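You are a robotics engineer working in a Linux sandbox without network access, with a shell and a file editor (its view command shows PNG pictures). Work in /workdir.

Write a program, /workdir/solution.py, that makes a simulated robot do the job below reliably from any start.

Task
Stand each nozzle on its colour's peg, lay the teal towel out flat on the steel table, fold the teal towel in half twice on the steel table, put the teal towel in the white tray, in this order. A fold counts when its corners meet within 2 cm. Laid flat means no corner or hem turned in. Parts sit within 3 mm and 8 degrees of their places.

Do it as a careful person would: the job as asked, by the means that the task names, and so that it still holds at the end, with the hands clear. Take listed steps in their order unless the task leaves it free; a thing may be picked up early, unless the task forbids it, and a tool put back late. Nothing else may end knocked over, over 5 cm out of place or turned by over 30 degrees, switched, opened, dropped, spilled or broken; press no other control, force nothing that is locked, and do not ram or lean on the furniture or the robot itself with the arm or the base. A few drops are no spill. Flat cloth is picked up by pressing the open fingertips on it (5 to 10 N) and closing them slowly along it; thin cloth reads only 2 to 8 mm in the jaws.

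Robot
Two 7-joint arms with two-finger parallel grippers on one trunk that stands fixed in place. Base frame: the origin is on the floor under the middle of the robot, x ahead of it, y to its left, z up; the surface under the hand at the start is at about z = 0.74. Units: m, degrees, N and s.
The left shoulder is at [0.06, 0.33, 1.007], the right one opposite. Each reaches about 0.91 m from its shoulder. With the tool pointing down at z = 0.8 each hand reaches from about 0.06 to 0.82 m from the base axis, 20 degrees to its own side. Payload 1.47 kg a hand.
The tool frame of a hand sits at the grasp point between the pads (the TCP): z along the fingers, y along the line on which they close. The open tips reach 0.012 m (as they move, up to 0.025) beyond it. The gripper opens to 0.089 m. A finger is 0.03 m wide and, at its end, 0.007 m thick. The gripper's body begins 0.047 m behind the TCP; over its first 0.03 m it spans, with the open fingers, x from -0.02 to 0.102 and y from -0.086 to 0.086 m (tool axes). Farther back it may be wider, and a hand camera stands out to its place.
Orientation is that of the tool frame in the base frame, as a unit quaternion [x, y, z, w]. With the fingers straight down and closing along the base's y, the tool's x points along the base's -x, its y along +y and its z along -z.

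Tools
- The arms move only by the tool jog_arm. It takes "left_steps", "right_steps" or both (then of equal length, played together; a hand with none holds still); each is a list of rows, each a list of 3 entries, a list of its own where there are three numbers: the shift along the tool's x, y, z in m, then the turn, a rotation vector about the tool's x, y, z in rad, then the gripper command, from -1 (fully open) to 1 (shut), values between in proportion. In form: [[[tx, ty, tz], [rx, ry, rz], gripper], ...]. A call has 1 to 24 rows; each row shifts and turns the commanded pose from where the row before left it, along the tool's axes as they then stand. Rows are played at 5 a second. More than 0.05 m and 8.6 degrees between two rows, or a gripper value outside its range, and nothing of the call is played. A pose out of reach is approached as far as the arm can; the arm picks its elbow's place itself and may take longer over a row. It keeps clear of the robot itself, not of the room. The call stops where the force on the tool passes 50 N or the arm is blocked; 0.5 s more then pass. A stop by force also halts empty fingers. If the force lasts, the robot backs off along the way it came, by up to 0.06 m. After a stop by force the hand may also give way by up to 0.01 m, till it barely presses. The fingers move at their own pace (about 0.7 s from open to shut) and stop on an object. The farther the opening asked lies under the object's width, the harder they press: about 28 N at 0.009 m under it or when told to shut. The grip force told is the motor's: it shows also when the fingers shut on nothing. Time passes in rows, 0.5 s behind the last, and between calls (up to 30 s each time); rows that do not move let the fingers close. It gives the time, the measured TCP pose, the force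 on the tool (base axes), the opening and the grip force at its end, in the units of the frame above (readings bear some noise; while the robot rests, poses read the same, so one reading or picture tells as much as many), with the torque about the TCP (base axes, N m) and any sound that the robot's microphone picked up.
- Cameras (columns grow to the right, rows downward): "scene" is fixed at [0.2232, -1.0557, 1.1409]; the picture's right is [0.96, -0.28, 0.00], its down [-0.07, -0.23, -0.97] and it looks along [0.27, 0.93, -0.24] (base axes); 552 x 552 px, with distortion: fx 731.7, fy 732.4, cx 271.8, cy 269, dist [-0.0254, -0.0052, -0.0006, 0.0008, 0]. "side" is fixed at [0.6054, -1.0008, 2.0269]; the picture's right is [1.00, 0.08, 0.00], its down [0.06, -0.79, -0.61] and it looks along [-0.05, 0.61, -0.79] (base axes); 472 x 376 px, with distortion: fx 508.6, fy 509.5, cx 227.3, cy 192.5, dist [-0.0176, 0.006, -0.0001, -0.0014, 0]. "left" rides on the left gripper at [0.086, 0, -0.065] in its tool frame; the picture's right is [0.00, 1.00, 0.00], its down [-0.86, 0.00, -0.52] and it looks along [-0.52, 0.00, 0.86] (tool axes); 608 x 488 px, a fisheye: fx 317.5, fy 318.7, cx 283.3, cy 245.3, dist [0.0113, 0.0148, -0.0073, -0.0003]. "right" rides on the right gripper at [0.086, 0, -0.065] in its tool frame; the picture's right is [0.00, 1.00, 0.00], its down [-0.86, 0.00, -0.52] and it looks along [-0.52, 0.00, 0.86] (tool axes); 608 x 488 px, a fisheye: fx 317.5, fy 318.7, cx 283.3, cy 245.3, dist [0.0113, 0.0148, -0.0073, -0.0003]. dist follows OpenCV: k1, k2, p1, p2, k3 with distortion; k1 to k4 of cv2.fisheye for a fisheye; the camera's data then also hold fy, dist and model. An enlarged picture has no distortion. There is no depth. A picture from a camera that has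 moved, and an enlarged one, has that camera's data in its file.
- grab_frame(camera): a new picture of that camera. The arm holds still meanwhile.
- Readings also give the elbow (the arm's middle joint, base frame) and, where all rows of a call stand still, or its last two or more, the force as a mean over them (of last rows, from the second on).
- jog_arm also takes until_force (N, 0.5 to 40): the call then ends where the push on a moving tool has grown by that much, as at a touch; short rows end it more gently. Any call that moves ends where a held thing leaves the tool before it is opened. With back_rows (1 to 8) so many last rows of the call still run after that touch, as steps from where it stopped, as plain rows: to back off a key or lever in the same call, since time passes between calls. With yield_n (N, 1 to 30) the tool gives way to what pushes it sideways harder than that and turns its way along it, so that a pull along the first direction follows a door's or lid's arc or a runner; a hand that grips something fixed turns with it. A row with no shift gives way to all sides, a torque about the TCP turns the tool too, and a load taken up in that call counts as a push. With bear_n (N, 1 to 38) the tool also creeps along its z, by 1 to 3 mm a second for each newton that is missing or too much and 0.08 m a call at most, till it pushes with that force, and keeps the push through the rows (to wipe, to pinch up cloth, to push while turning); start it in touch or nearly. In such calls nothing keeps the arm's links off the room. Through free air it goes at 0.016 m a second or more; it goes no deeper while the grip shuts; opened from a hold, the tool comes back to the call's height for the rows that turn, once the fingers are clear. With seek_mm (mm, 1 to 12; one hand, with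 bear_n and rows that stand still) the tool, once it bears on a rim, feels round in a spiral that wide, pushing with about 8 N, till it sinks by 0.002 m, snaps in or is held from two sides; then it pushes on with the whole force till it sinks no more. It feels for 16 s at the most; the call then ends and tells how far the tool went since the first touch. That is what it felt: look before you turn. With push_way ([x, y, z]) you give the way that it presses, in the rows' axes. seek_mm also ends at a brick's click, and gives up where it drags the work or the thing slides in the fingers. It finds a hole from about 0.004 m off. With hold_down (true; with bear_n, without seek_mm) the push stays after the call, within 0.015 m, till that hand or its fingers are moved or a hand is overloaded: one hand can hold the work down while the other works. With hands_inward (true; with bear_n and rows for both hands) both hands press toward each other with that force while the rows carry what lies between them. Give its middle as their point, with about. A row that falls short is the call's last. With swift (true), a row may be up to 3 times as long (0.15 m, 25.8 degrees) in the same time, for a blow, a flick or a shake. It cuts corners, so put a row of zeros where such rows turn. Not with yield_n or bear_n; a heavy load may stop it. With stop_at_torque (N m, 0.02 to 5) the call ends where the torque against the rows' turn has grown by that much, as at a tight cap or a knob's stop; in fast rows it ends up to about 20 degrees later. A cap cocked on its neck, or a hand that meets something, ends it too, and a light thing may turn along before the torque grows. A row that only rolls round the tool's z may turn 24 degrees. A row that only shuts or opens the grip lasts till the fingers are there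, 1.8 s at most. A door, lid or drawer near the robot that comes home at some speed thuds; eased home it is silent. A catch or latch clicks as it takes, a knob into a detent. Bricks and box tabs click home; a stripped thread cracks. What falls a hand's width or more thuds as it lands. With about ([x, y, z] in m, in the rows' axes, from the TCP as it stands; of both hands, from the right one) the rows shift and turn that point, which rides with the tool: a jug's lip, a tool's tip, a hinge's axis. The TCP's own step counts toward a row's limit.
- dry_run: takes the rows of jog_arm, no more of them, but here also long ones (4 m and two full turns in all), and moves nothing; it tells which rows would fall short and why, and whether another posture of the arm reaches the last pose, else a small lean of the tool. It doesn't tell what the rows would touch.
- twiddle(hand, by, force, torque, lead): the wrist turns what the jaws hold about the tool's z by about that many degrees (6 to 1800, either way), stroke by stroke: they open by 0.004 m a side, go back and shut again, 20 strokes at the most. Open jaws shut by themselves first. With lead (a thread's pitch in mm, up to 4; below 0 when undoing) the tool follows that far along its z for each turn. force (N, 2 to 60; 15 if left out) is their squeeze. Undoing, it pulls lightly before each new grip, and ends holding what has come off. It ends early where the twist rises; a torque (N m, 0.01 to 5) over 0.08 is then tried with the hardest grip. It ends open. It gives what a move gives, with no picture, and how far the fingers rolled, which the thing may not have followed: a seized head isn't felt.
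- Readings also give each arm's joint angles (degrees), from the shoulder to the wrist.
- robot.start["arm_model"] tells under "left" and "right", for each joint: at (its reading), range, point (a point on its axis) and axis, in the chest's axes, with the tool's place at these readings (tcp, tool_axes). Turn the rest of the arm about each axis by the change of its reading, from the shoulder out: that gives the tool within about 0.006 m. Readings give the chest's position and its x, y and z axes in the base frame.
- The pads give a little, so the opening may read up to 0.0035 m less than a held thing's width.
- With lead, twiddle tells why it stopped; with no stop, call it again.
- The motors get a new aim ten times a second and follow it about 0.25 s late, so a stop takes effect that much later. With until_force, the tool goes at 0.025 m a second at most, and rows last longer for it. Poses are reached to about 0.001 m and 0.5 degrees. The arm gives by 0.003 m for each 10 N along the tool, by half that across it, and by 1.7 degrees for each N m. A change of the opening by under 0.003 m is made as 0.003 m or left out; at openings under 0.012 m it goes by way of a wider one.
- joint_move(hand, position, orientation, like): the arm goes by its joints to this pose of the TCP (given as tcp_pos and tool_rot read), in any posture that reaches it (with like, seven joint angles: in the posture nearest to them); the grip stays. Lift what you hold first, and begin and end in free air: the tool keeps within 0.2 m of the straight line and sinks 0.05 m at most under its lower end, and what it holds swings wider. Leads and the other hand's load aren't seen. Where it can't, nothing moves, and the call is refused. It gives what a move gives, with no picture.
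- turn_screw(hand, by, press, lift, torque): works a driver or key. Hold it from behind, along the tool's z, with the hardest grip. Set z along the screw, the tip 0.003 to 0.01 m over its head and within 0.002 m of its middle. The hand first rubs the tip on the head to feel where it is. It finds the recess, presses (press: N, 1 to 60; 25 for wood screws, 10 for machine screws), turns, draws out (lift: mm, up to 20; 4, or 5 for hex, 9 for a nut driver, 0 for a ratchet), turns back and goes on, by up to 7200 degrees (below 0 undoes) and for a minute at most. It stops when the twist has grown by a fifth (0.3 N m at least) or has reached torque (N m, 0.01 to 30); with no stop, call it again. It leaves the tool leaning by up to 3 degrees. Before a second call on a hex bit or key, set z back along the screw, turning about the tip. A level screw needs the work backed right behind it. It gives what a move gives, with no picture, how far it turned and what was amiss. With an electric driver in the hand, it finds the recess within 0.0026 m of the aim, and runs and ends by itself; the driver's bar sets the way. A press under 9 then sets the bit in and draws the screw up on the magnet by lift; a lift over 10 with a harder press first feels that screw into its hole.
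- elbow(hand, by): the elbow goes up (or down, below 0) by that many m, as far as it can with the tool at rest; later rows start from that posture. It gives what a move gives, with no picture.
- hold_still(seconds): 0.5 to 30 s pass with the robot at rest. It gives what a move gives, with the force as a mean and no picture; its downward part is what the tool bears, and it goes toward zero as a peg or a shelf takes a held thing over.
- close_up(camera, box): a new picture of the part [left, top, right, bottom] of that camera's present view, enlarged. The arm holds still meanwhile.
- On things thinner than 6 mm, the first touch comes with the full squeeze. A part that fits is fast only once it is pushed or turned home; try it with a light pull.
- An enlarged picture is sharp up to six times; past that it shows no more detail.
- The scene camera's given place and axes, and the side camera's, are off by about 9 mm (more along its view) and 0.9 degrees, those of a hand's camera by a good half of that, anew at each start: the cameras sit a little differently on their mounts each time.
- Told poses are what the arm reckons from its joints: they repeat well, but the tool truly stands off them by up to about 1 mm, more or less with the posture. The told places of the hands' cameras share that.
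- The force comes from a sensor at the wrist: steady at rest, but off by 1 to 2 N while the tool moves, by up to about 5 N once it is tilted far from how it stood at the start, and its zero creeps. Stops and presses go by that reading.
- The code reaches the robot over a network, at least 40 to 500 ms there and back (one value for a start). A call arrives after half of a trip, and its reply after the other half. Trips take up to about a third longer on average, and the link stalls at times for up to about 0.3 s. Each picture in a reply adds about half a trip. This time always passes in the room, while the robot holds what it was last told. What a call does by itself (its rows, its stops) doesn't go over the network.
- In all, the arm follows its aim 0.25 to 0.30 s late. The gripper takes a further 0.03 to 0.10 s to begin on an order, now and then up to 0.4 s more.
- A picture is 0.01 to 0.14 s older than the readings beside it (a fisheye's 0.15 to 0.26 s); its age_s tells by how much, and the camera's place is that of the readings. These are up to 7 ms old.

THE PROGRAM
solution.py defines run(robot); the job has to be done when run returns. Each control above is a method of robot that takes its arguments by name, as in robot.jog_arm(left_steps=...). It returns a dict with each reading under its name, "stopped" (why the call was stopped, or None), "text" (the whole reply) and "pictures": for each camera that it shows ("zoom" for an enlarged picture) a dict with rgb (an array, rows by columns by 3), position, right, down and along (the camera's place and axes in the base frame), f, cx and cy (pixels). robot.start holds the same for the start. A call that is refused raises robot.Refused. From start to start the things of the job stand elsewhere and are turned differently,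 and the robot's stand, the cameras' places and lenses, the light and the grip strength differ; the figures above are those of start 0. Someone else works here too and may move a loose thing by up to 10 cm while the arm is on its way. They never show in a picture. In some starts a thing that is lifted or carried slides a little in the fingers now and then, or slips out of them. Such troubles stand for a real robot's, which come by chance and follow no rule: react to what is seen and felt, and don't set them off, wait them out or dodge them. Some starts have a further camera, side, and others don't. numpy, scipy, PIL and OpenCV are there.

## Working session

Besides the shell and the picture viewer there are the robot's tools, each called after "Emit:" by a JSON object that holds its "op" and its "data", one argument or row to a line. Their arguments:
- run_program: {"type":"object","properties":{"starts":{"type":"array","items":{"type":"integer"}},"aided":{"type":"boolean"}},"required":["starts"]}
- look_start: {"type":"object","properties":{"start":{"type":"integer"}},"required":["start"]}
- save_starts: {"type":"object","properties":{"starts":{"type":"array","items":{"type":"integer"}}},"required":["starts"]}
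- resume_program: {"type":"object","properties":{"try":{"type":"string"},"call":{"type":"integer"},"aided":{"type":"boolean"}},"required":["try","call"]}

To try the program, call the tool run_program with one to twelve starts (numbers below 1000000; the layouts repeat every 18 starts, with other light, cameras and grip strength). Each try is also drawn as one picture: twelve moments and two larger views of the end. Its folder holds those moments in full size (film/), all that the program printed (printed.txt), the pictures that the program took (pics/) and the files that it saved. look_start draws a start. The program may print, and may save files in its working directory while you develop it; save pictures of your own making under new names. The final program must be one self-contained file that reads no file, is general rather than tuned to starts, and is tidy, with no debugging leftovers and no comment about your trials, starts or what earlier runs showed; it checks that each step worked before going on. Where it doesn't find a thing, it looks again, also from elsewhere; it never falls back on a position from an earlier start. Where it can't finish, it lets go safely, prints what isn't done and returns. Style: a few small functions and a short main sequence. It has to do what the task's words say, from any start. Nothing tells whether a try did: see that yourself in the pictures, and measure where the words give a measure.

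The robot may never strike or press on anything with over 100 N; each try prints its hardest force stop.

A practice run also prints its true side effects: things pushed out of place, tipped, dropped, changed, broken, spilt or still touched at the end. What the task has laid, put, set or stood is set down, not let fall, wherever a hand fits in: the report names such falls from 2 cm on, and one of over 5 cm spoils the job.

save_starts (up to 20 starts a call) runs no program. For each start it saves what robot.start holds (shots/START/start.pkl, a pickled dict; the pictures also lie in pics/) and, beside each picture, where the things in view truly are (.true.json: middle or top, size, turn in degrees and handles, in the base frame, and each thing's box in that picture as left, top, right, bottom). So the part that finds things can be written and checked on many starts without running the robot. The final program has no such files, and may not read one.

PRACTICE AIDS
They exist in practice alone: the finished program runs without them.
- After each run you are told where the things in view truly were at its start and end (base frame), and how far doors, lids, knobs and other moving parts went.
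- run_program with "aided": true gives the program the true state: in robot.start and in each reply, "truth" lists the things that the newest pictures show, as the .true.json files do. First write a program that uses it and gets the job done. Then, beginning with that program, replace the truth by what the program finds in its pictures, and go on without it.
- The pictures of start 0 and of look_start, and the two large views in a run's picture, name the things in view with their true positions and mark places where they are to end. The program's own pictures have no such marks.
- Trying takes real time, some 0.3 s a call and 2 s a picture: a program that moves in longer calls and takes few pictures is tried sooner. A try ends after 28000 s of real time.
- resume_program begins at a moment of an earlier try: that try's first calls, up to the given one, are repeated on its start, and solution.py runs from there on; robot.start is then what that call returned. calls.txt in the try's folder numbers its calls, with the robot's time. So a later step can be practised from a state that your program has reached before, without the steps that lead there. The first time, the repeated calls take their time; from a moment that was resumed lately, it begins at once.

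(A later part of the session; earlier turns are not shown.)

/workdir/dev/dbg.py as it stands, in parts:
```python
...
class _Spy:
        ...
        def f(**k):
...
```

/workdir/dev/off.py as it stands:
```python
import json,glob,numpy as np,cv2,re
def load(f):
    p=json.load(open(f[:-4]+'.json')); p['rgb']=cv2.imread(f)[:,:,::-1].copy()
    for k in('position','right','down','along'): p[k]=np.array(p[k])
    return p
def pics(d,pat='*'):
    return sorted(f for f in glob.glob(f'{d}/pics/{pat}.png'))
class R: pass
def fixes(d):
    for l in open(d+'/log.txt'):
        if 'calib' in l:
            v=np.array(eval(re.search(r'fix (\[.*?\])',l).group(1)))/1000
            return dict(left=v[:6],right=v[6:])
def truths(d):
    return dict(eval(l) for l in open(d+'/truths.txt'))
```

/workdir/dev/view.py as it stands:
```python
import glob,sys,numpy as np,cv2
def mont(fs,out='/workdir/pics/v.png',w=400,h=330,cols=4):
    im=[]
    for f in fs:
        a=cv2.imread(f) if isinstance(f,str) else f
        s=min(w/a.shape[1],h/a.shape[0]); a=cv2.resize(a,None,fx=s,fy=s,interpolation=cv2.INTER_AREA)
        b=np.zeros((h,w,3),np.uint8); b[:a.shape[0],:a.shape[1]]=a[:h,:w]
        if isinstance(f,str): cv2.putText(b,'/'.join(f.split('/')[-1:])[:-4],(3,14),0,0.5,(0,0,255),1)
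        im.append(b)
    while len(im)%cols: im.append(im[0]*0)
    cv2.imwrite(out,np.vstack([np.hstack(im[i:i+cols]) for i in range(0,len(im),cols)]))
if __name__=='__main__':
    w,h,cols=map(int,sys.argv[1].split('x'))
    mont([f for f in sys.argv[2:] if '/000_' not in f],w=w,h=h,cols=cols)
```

View /workdir/pics/v1.png

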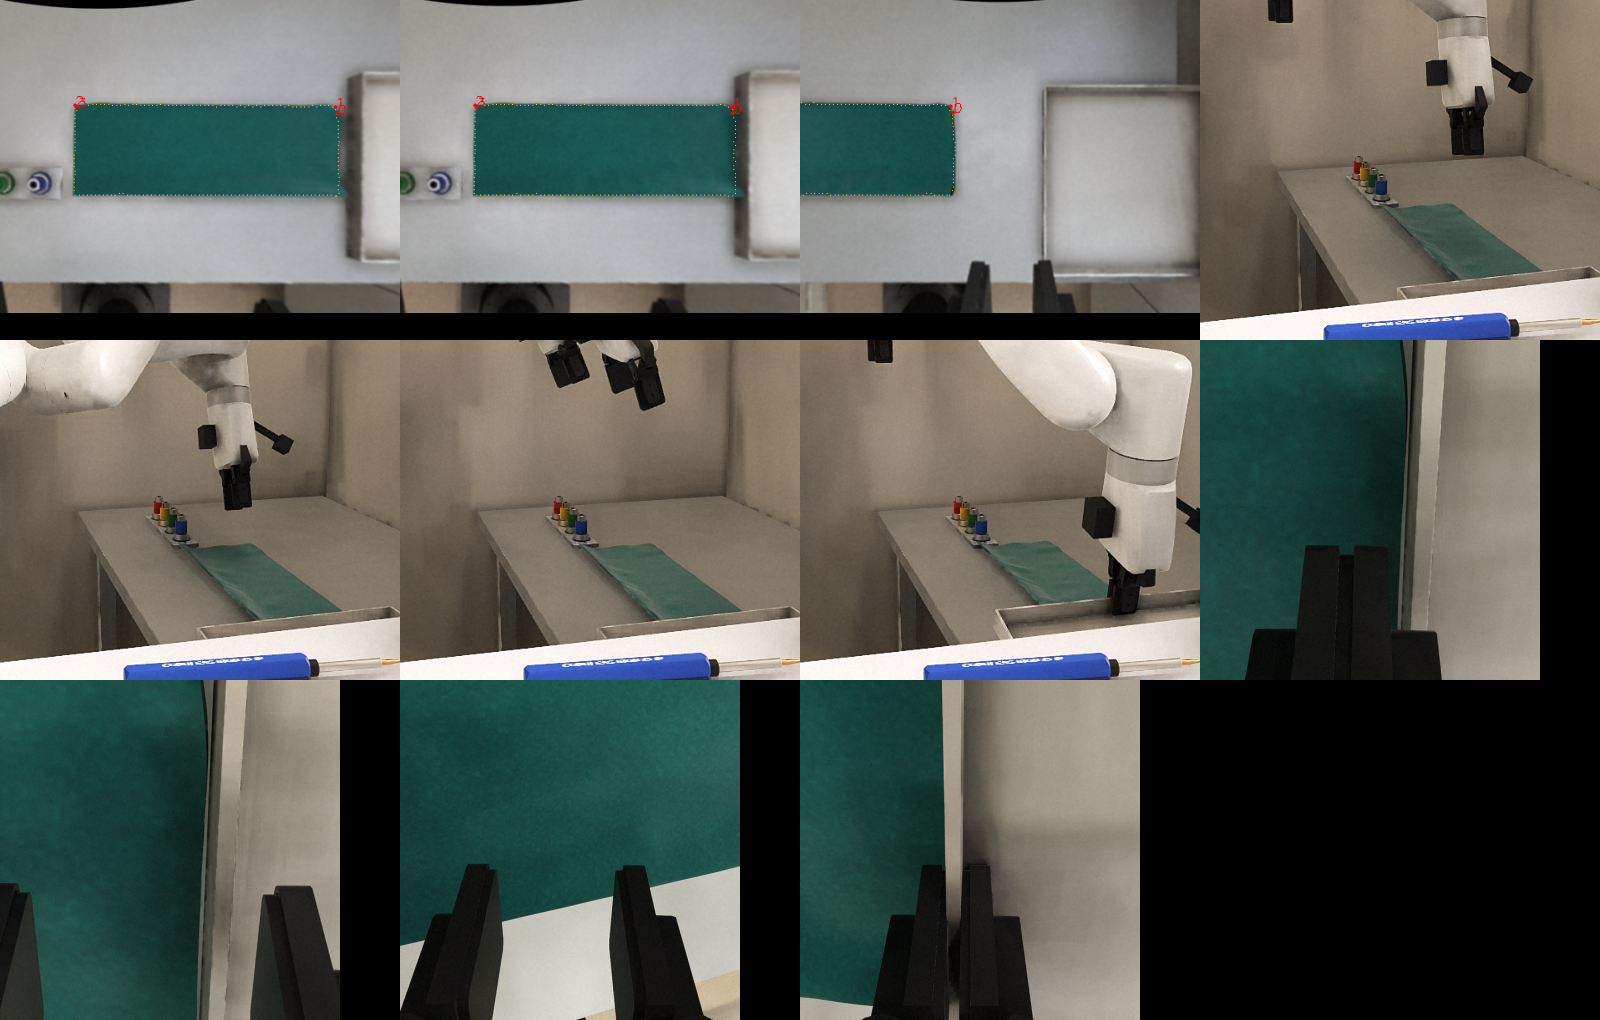

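View /workdir/pics/v.png

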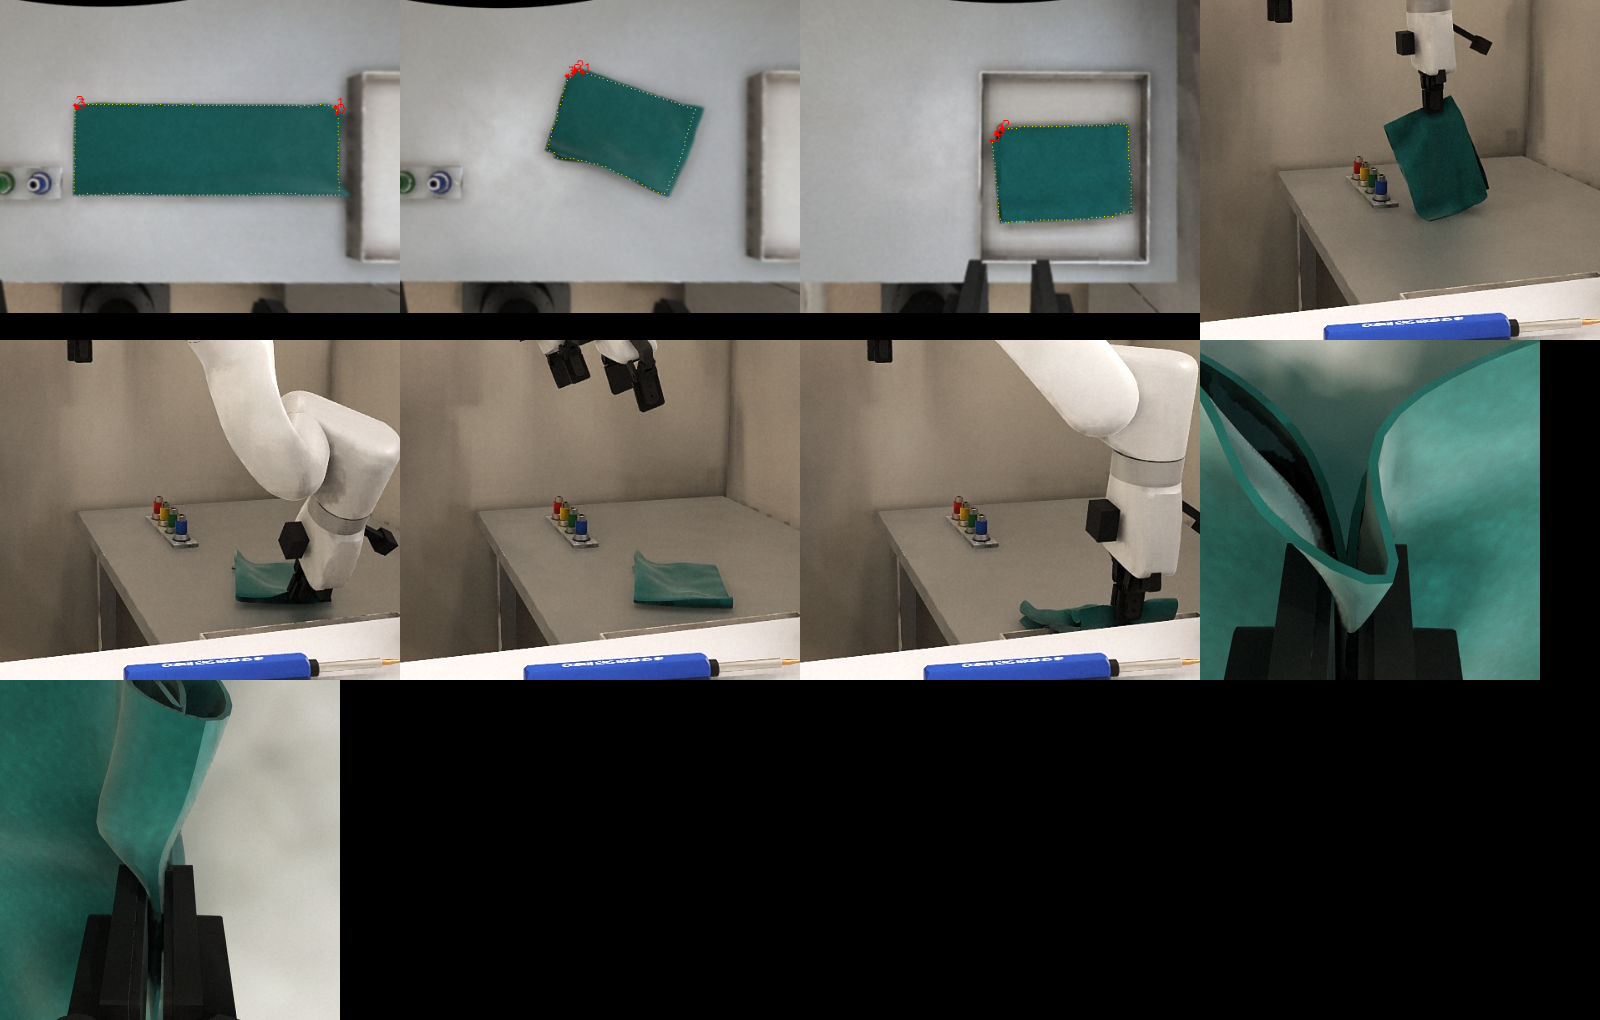

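```bash
cd /workdir/dev; python3 sm.py '011*' | cut -c1-200 | awk '/^==/{print; n=0; next} {n++; if(n<=6) print}'
```

```text
== 011_start36 wipe
108: 0.34 firstR[1,0.004] w2.3 >L[3,.003] w2.3 T0.444
138: 0.6 firstR[0,0.004] w2.1 >L[2,.062] w2.3 T0.394 >R[0,.005] w2.1 T0.408 >L[2,.004] w2.3 T0.417 >R[0,.004] w2.1 T0.400
213: 0.53 HEM-1 drop [[2,0.019],[0,0.024]] w3.6/2.9 T0.392
232: 0.51 firstL[2,0.021] w3.9 >R[0,.005] w2.1 T0.414 >L[2,.004] w2.1 T0.439
278: 0.59 HEM1 reverse [[3,0.019],[0,0.017]] w2.3/2.3 T0.349
299: 0.87 HEM-1 plain [[2,0.014],[1,0.009]] w6.0/2.3 T0.356
== 011_start37 wipe
83: 0.26 firstR[1,0.024] w1.9 >LNone >LNone >LNone
109: 0.27 firstR[3,0.004] w2.4 >L[1,.079] w3.1 T0.351 >R[2,.005] >R[2,.005] w4.3 >L[1,.078] w2.4 T0.329 >R[3,.007] w2.9 T0.382
189: 0.54 firstR[2,0.006] w1.9 >L[0,.067] w3.6 T0.387 >R[3,0.104] >R[3,.083] w3.1 >L[1,.058] >L[1,.055] w2.4 >R[3,.014] w2.9 T0.365
270: 0.53 HEM-1 drop [[1,0.071],[3,0.042]] w2.4/0.0
284: 0.54 HEM-1 flip plain [[1,0.072],[3,0.043]] w2.4/3.6 T0.367
303: 0.54 firstR[3,0.012] w4.8 >L[1,.005] w2.4 T0.385 >R[3,.006] w1.9 T0.433
== 011_start38 open
82: 0.27 firstR[1,0.022] w3.0 >L[2,.052] w3.3 T0.275 >R[1,.052] >R[1,.053] w3.0 >L[3,.032] w3.0 T0.363 >R[1,.031] w3.3 T0.376
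161: 0.43 HEM1 flip plain [[3,0.003],[0,0.02]] w3.0/1.9 T0.355
180: 0.96 HEM1 reverse [[2,0.018],[1,0.02]] w1.9/2.2 T0.367
204: 0.97 HEM-1 plain [[3,0.01],[0,0.019]] w1.9/2.2 T0.371
226: 0.99 HEM1 flip wipe [[2,0.017],[1,0.019]] w1.5/2.2 T0.375
250: 0.99 firstL[3,0.004] w2.2 >R[1,.014] w1.9 T0.436
== 011_start39 open
80: 0.29 firstR[1,0.004] w1.9 >L[3,.03] w2.5 T0.416 >R[1,.003] w1.9 T0.414 >L[0,.007] >L[3,.005] w2.5 >R[1,.018] >R[1,.017] >R[1,.019]
178: 0.52 firstL[3,0.061] w2.5 >RNone >RNone >RNone
205: 0.31 firstL[3,0.004] w3.7 >R[1,.003] w1.9 T0.406 >L[3,.033] w8.1 T0.431
252: 0.61 HEM-1 flip plain [[3,0.071],[1,0.021]] w4.3/1.9 T0.405
271: 0.53 HEM-1 reverse [[3,0.024],[0,0.019]] w2.5/1.9 T0.368
293: 0.92 HEM-1 plain [[3,0.01],[0,0.019]] w2.8/1.9 T0.339
== 011_start41 open
80: 0.29 firstR[1,0.005] w2.3 >L[3,.002] w2.3 T0.438
110: 0.66 firstR[0,0.005] w2.0 >L[2,.098] w2.3 T0.385 >R[0,.034] w2.3 T0.348 >L[2,.005] w0.0 >L[2,.048] w2.3 T0.362 >R[0,.006] w2.0 T0.408
198: 0.56 firstL[2,0.078] w2.3 >R[1,.01] w3.6 T0.305 >L[3,0.119] w7.6 T0.354 >R[1,.01] w2.6 T0.299 >L[3,.062] w3.6 T0.290
274: 0.44 firstL[2,0.005] w0.7
287: 0.46 firstR[0,0.005] w2.0 >L[2,.003] w2.3 T0.444
317: 0.58 firstL[3,0.005] w2.3 >R[1,.043] w2.3 T0.403 >L[3,.003] w2.3 T0.404 >R[1,.046] w2.3 T0.407 >L[3,.006] w2.3 T0.401
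== 011_start42 wipe
80: 0.31 firstR[1,0.005] w2.3 >L[2,.016] >L[2,.022] w11.2 >R[1,.011] w3.6 T0.378 >L[3,.007] w2.0 T0.396 >R[1,.012] w2.0 T0.403
158: 0.55 HEM1 flip plain [[3,0.015],[0,0.019]] w2.0/2.0 T0.355
177: 0.99 HEM1 reverse [[2,0.018],[1,0.014]] w2.0/2.3 T0.354
201: 0.98 HEM-1 plain [[3,0.021],[0,0.017]] w2.3/2.0 T0.356
223: 0.99 HEM1 flip wipe [[2,0.016],[1,0.015]] w2.0/2.3 T0.356
247: 1.0 HEM-1 drop [[2,0.018],[1,0.014]] w1.6/2.0 T0.360
== 011_start43 wipe
79: 0.31 firstL[0,0.041] w3.6 >R[2,.006] >R[2,.005] w2.4 >L[0,.007] w0.0 >L[0,.005] w2.0 T0.322 >R[2,.004] w7.6 T0.439
153: 0.61 HEM1 flip wipe [[1,0.019],[2,0.019]] w2.0/2.0 T0.357
174: 0.97 HEM1 drop [[0,0.02],[3,0.018]] w0.0/2.4
190: 0.97 HEM-1 flip plain [[1,0.016],[2,0.019]] w2.4/1.5 LOST0.32
217: 0.44 firstL[1,0.065] w3.2 >R[3,.03] >R[3,.034] w2.8 >L[1,.051] w2.8 T0.359 >R[3,.003] w2.4 T0.393 >L[1,.037] w3.2 T0.368
296: 0.55 HEM1 plain [[0,0.019],[3,0.019]] w2.4/2.4 T0.341
== 011_start45 open
113: 0.28 firstR[1,0.004] w2.0 >L[3,.003] w2.5 T0.444
143: 0.62 firstR[0,0.002] w2.0 >L[2,.003] w2.5 T0.395 >R[0,.009] w2.5 T0.379 >L[2,.003] w0.0 >L[2,.007] w3.1 T0.414 >R[0,.005] w2.0 T0.424
229: 0.55 HEM-1 plain [[2,0.029],[0,0.023]] w9.5/2.5 T0.462
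248: 0.57 firstR[0,0.037] w3.1 >L[2,.002] w2.0 T0.398 >R[0,.003] w2.0 T0.451
293: 0.59 firstR[0,0.026] w2.0 >L[2,.011] w3.1 T0.415 >R[0,.005] w2.0 T0.425
339: 0.55 firstR[1,0.012] w2.5 >L[2,.05] w3.1 T0.335 >R[1,.031] w2.5 T0.305 >L[3,0.108] w2.5 T0.295 >R[1,0.1] w3.1 T0.274
== 011_start46 open
78: 0.32 firstR[1,0.006] w2.0 >L[3,.004] w2.3 T0.450
108: 0.62 firstR[0,0.005] w2.0 >L[2,.004] w2.0 T0.459
139: 0.59 firstR[0,0.031] w2.3 >L[2,.002] w2.0 T0.421
170: 0.58 firstL[2,0.003] w2.0 >R[0,.004] w2.0 T0.448
202: 0.57 firstR[0,0.005] w0.0
215: 0.57 firstL[3,0.016] w2.3 >R[1,.004] w2.9 T0.412 >L[3,.004] w2.3 T0.427
== 011_start48 open
80: 0.37 firstR[1,0.005] w2.0 >L[3,.004] w2.3 T0.450
110: 0.61 HEM1 plain [[3,0.017],[0,0.017]] w4.3/2.0 T0.328
129: 0.97 HEM-1 flip wipe [[2,0.02],[1,0.018]] w2.0/2.3 T0.350
153: 0.99 HEM-1 drop [[3,0.015],[0,0.022]] w2.0/2.7 T0.357
175: 0.99 HEM1 flip plain [[2,0.016],[1,0.009]] w1.6/2.0 T0.396
197: 1.0 HEM1 reverse [[3,0.018],[0,0.017]] w2.3/2.0 T0.356
== 011_start49 open
80: 0.32 firstR[1,0.004] w2.4 >L[3,.031] w3.2 T0.364 >R[1,.063] w3.6 T0.303 >L[3,.075] w7.2 T0.309 >R[1,.068] w3.6 T0.320
155: 0.55 HEM-1 drop [[3,0.039],[1,0.03]] w2.8/4.0 T0.349
174: 0.48 firstR[0,0.033] w2.0 >L[2,.031] w2.8 T0.399 >R[0,.005] w2.0 T0.439
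220: 0.54 HEM1 reverse [[2,0.02],[1,0.017]] w1.6/2.4 T0.346
241: 0.84 HEM1 plain [[2,0.018],[1,0.014]] w2.0/2.8 T0.350
263: 0.9 firstR[1,0.002] w2.8 >L[3,.006] w2.4 T0.425
== 011_start53 wipe
79: 0.25 firstL[3,0.076] w2.3 >R[1,.056] >R[0,.044] w2.7 >L[2,.014] w2.7 T0.326 >R[0,.066] w2.3 T0.326 >L[2,.047] w1.7 T0.355
157: 0.61 HEM1 plain [[2,0.019],[1,0.02]] w2.1/2.1 T0.356
176: 1.0 HEM-1 flip wipe [[3,0.02],[0,0.02]] w2.3/2.1 T0.346
200: 0.98 HEM-1 drop [[2,0.021],[1,0.014]] w0.0/2.7
216: 0.99 firstL[2,0.006] w0.8
232: 0.45 firstR[0,0.003] w2.1 >L[2,.055] w2.7 T0.406 >R[0,.005] w1.7 T0.413 >L[2,.004] w2.7 T0.440
```

```bash
cd /workdir/dev; python3 - <<'EOF'
import re,glob,cv2
from view import mont
ims=[]
for d in sorted(glob.glob('/workdir/runs/011*')):
    prev=None; last=None
    for l in open(d+'/log.txt'):
        n=int(l[1:].split()[0])
        if '] first' in l: prev='first'; last=None
        if '] hem' in l: prev='hem'
        if '] taut' in l: last=float(l.split()[3])
        if 'SPREAD' in l and prev=='first' and last:
            im=cv2.imread(f'{d}/d{n:03d}_spread.png'); cv2.putText(im,f"{d[-2:]}@{n} T{last:.3f}",(3,20),0,0.7,(0,0,255),2); ims.append(im); prev=None
print(len(ims)); mont(ims,w=266,h=208,cols=6)
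EOF
```

```text
57
```

View /workdir/pics/v.png

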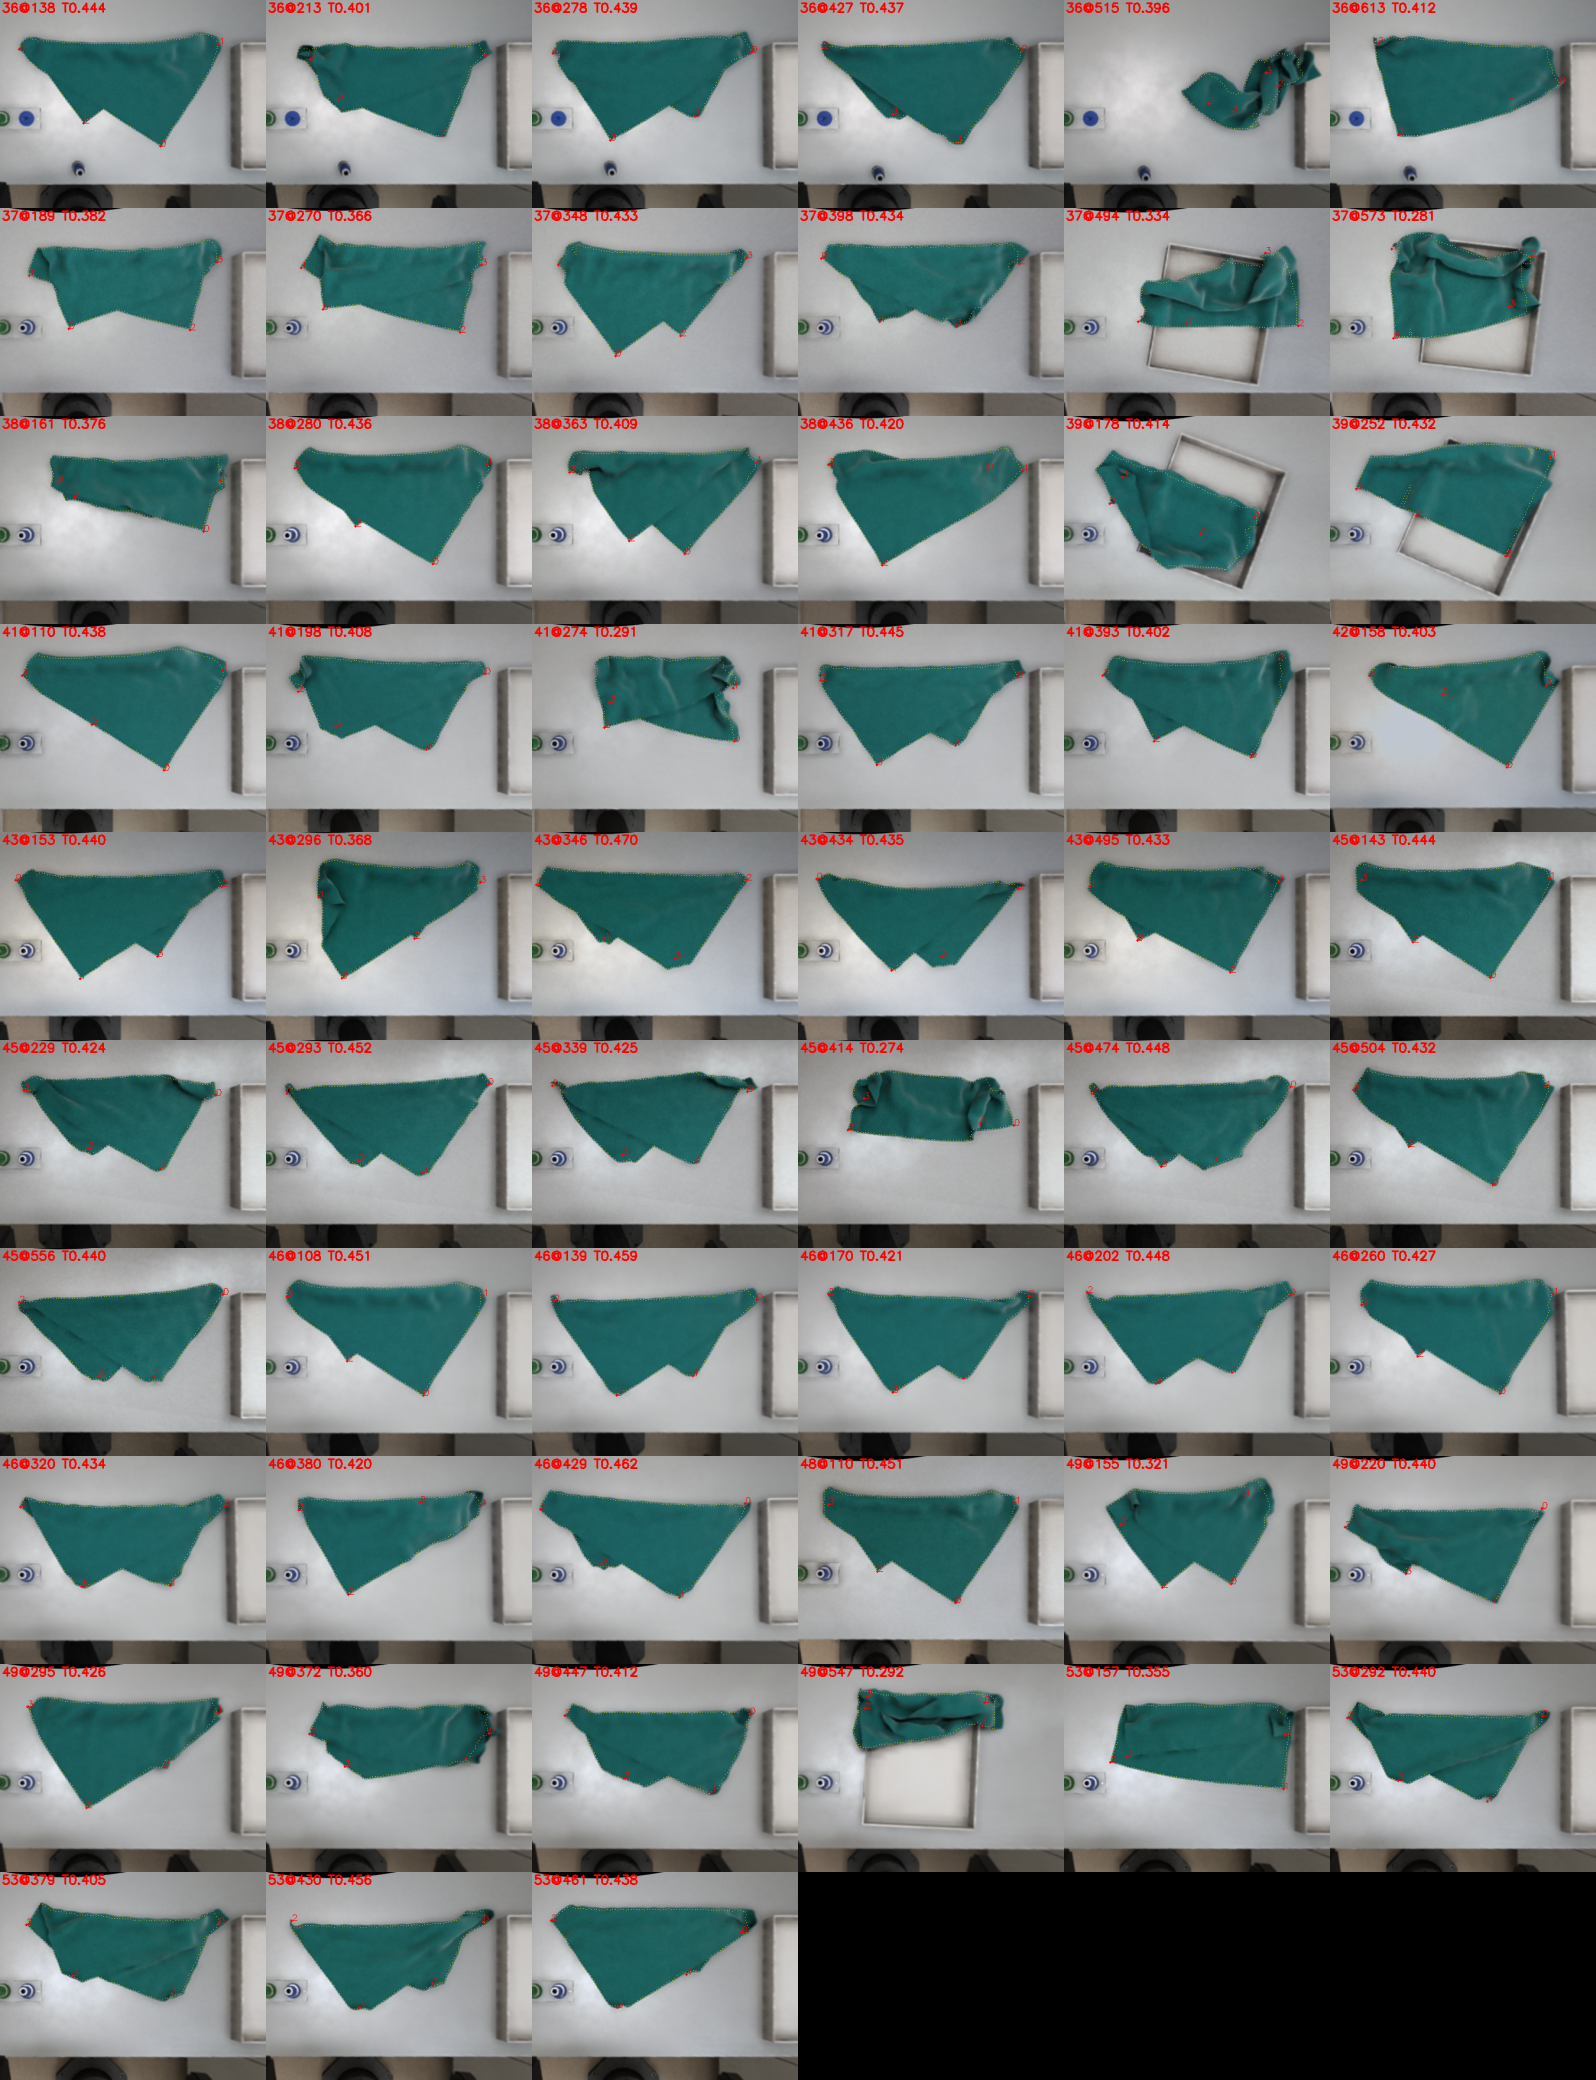

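```bash
cd /workdir/dev; python3 - <<'EOF'
import re,glob,cv2
from view import mont
ims=[]
for d in sorted(glob.glob('/workdir/runs/011*')):
    prev=None; last=None; po=0
    for l in open(d+'/log.txt'):
        n=int(l[1:].split()[0])
        if '] first' in l: prev='first'; last=None
        if '] hem' in l: prev=' '.join(l.split()[3:6]).replace('False','').replace('True','F'); last=None
        if '] taut' in l: last=float(l.split()[3])
        if 'SPREAD' in l:
            o=float(re.search(r'open ([\d.]+)',l).group(1))
            if o>0.8 and last:
                im=cv2.imread(f'{d}/d{n:03d}_spread.png')[20:300,30:440]; cv2.putText(im,f"{d[-2:]}@{n} {po}>{o} {prev}",(3,20),0,0.65,(0,0,255),2)
                cv2.putText(im,re.search(r'z(\[.*?\])',l).group(1).replace(' ','')+' b'+re.search(r'blunt (\[.*?\])',l).group(1),(3,270),0,0.65,(0,0,255),2); ims.append(im)
            po=o; last=None
print(len(ims)); mont(ims,w=320,h=219,cols=6)
EOF
```

```text
37
```

View /workdir/pics/v.png

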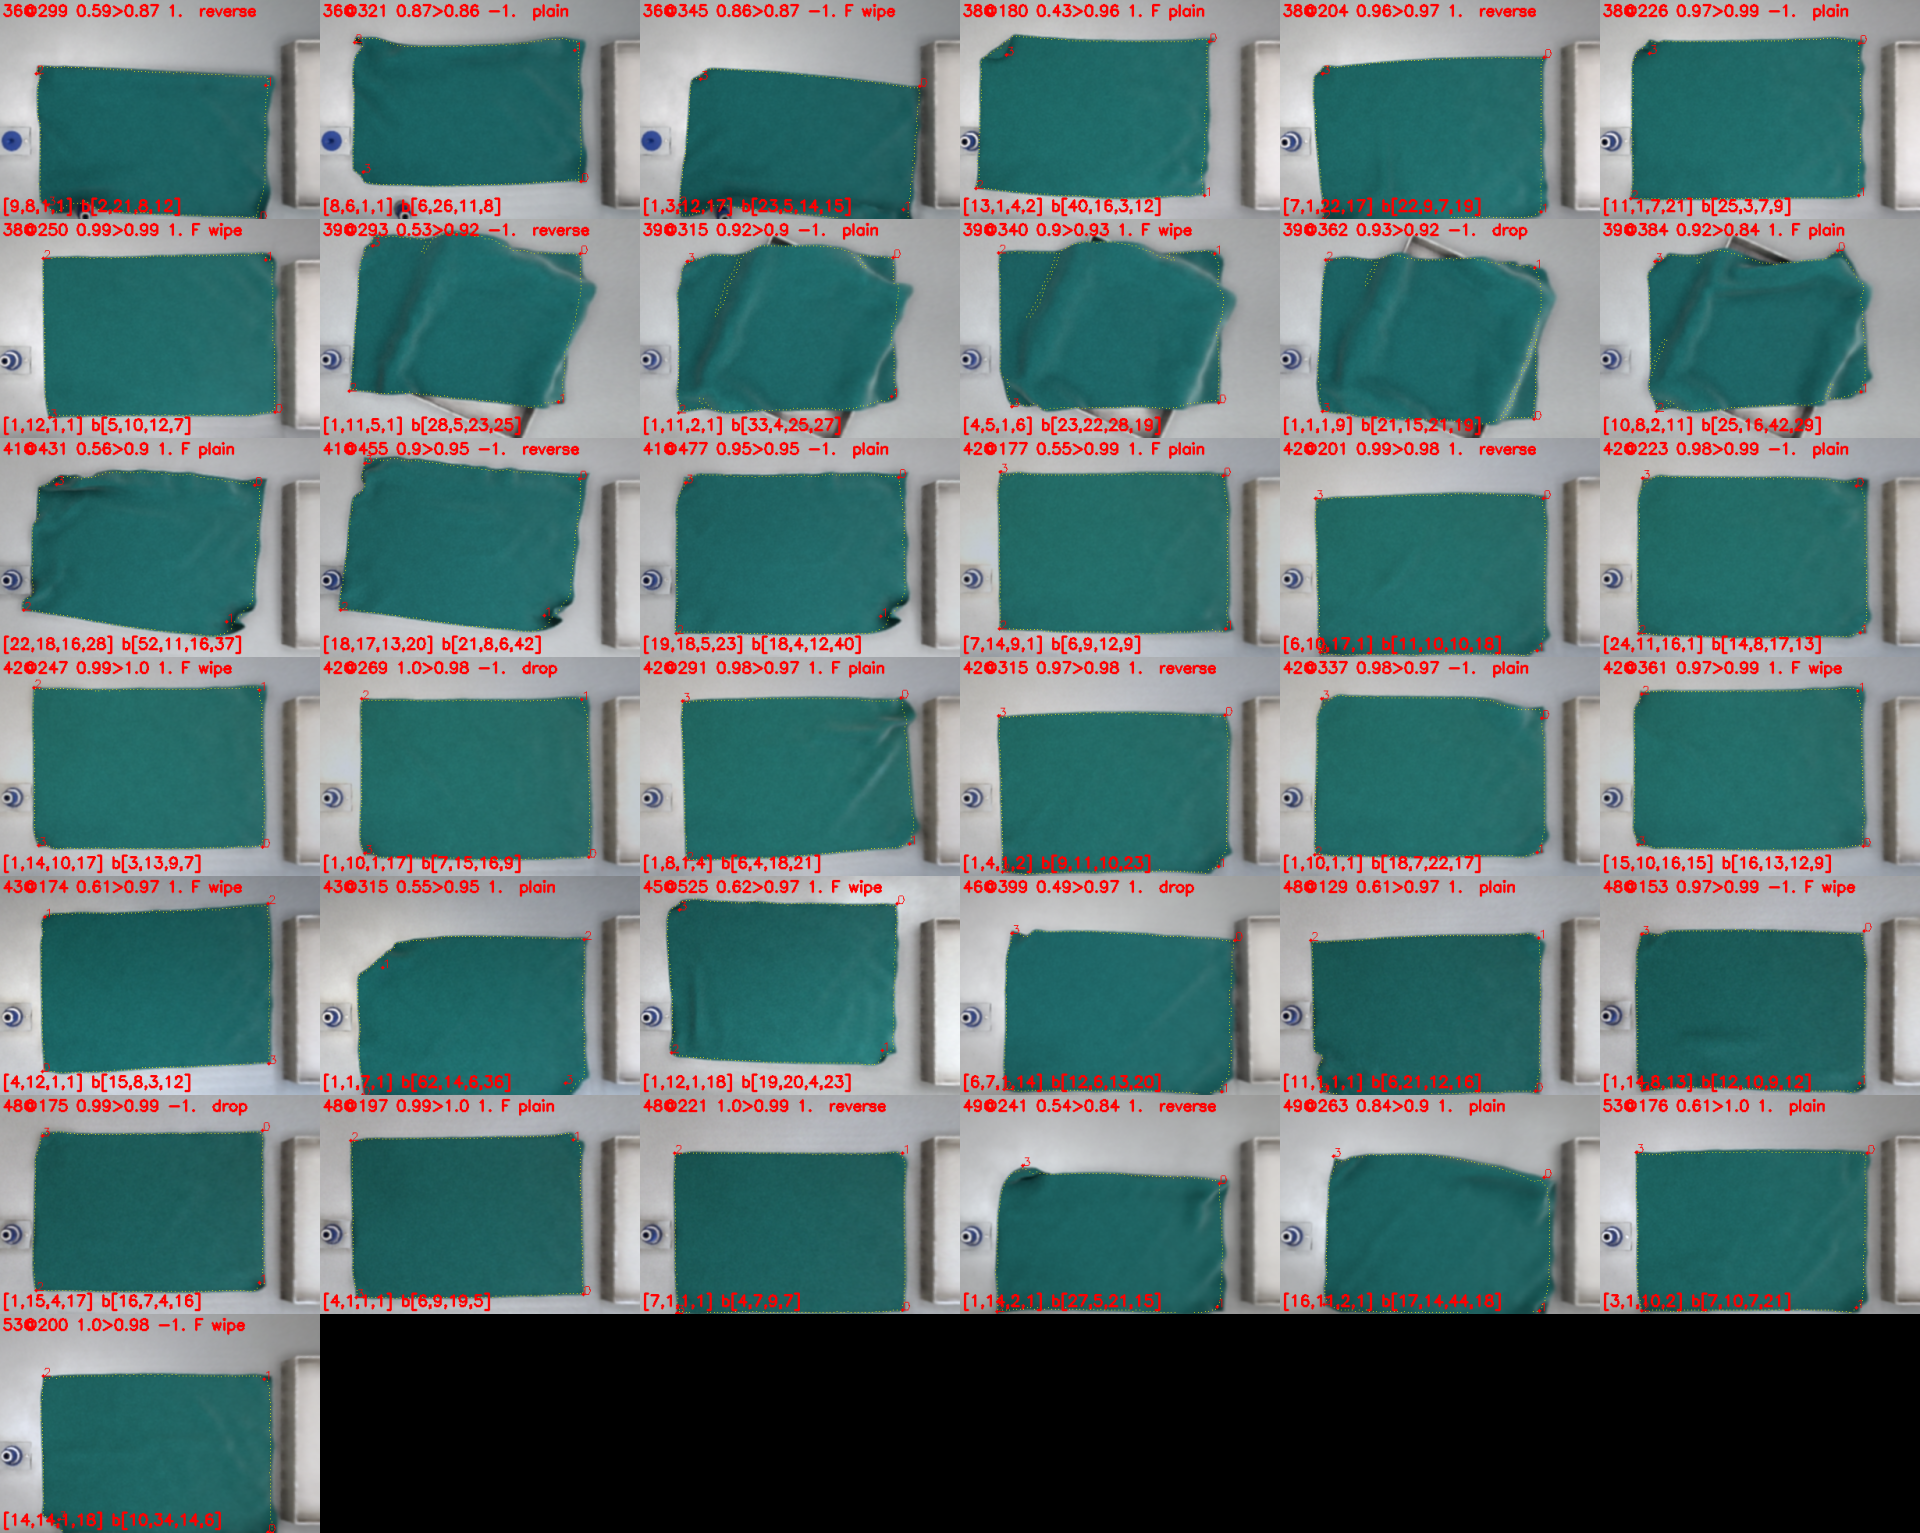

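```bash
cd /workdir/dev; python3 - <<'EOF'
import glob,re,numpy as np,cv2
from off import *
from view import mont
ims=[]
for s in (37,39,49):
    d=f'/workdir/runs/011_start{s}'; T=truths(d); last=None
    for n in sorted(T):
        t=[x for x in T[n] if x['name']=='white tray']
        if not t: continue
        p=np.array(t[0].get('top',t[0].get('centre')))[:2]
        if last is not None and np.linalg.norm(p-last[1])>0.06:
            print(s,last,n,p)
            for l in open(d+'/log.txt'):
                k=int(l[1:].split()[0])
                if last[0]-14<=k<=n: print('   ',l.strip()[:150])
            fs=[f for f in sorted(glob.glob(d+'/d*.png')) if last[0]-16<=int(f.split('/d')[-1][:3])<=n+3]
            ims+=fs[-4:]+[fs[-1]]*(4-len(fs[-4:]))
            break
        last=(n,p)
mont(ims,w=400,h=313,cols=4)
EOF
```

```text
37 (414, array([ 0.615, -0.406])) 427 [ 0.617 -0.089]
    [401 849s]   changed left 0.0968
    [404 856s]   press [[[0.622,0.051,0.761,246.427,0.096,0.063,0.04],5.8]]
    [406 860s]   lifted [0.0029]
    [412 873s] next right [[0.5824,-0.1671],[-0.4554,0.8903],39.5225] [3,0.078]
    [414 876s]   changed right 0.1436
    [417 882s]   press [[[0.578,-0.154,0.764,-153.178,0.557,0.133,0.04],6.3]]
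    [419 886s]   lifted [0.0036]
    [422 892s] taut 0.3607 [0.8,-1.7,0.4] [0.1,2.4,-0.1] 0.0029 0.0031
    [427 904s] next left [[0.7352,-0.0204],[-0.7401,-0.6725],6.7002] [0,0.103]
39 (110, array([ 0.565, -0.405])) 123 [ 0.587 -0.089]
    [98 153s]   press [[[0.585,0.034,0.762,187.453,0.229,0.015,0.04],6.1]]
    [100 157s]   lifted [0.0025]
    [103 165s] taut 0.4169 [-0.2,-1.8,-0.1] [-0.2,2.1,0.0] 0.0025 0.0019
    [108 175s] next right [[0.4725,-0.0833],[0.7118,0.7024],11.6025] [1,0.003]
    [110 178s]   changed right 0.0114
    [113 183s]   press [[[0.484,-0.073,0.763,-225.645,0.406,0.078,0.04],5.5]]
    [115 192s]   lifted [0.0019]
    [118 200s] taut 0.4142 [-0.1,-1.7,-0.2] [-0.6,1.5,0.0] 0.0025 0.0019
    [123 212s] next left [[0.4561,-0.166],[0.9836,-0.1805],26.1194] [0,0.007]
49 (499, array([ 0.615, -0.353])) 512 [0.623 0.002]
    [487 852s]   press [[[0.508,0.033,0.762,227.134,0.118,0.302,0.04],5.8]]
    [489 860s]   lifted [0.0032]
    [492 866s] taut 0.3687 [0.7,-1.3,-0.3] [-0.1,1.7,0.1] 0.0032 0.0028
    [497 878s] next right [[0.7093,-0.0181],[-0.8456,0.5338],18.148] [0,0.07]
    [499 880s]   changed right 0.0354
    [502 885s]   press [[[0.698,-0.01,0.766,-302.459,1.785,2.942,0.04],5.8]]
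    [504 889s]   lifted [0.0032]
    [507 896s] taut 0.2605 [0.7,-1.0,-0.2] [0.0,1.1,0.3] 0.0032 0.0032
    [512 907s] next left [[0.5645,-0.0361],[0.5854,-0.8107],23.1444] [2,0.009]
```

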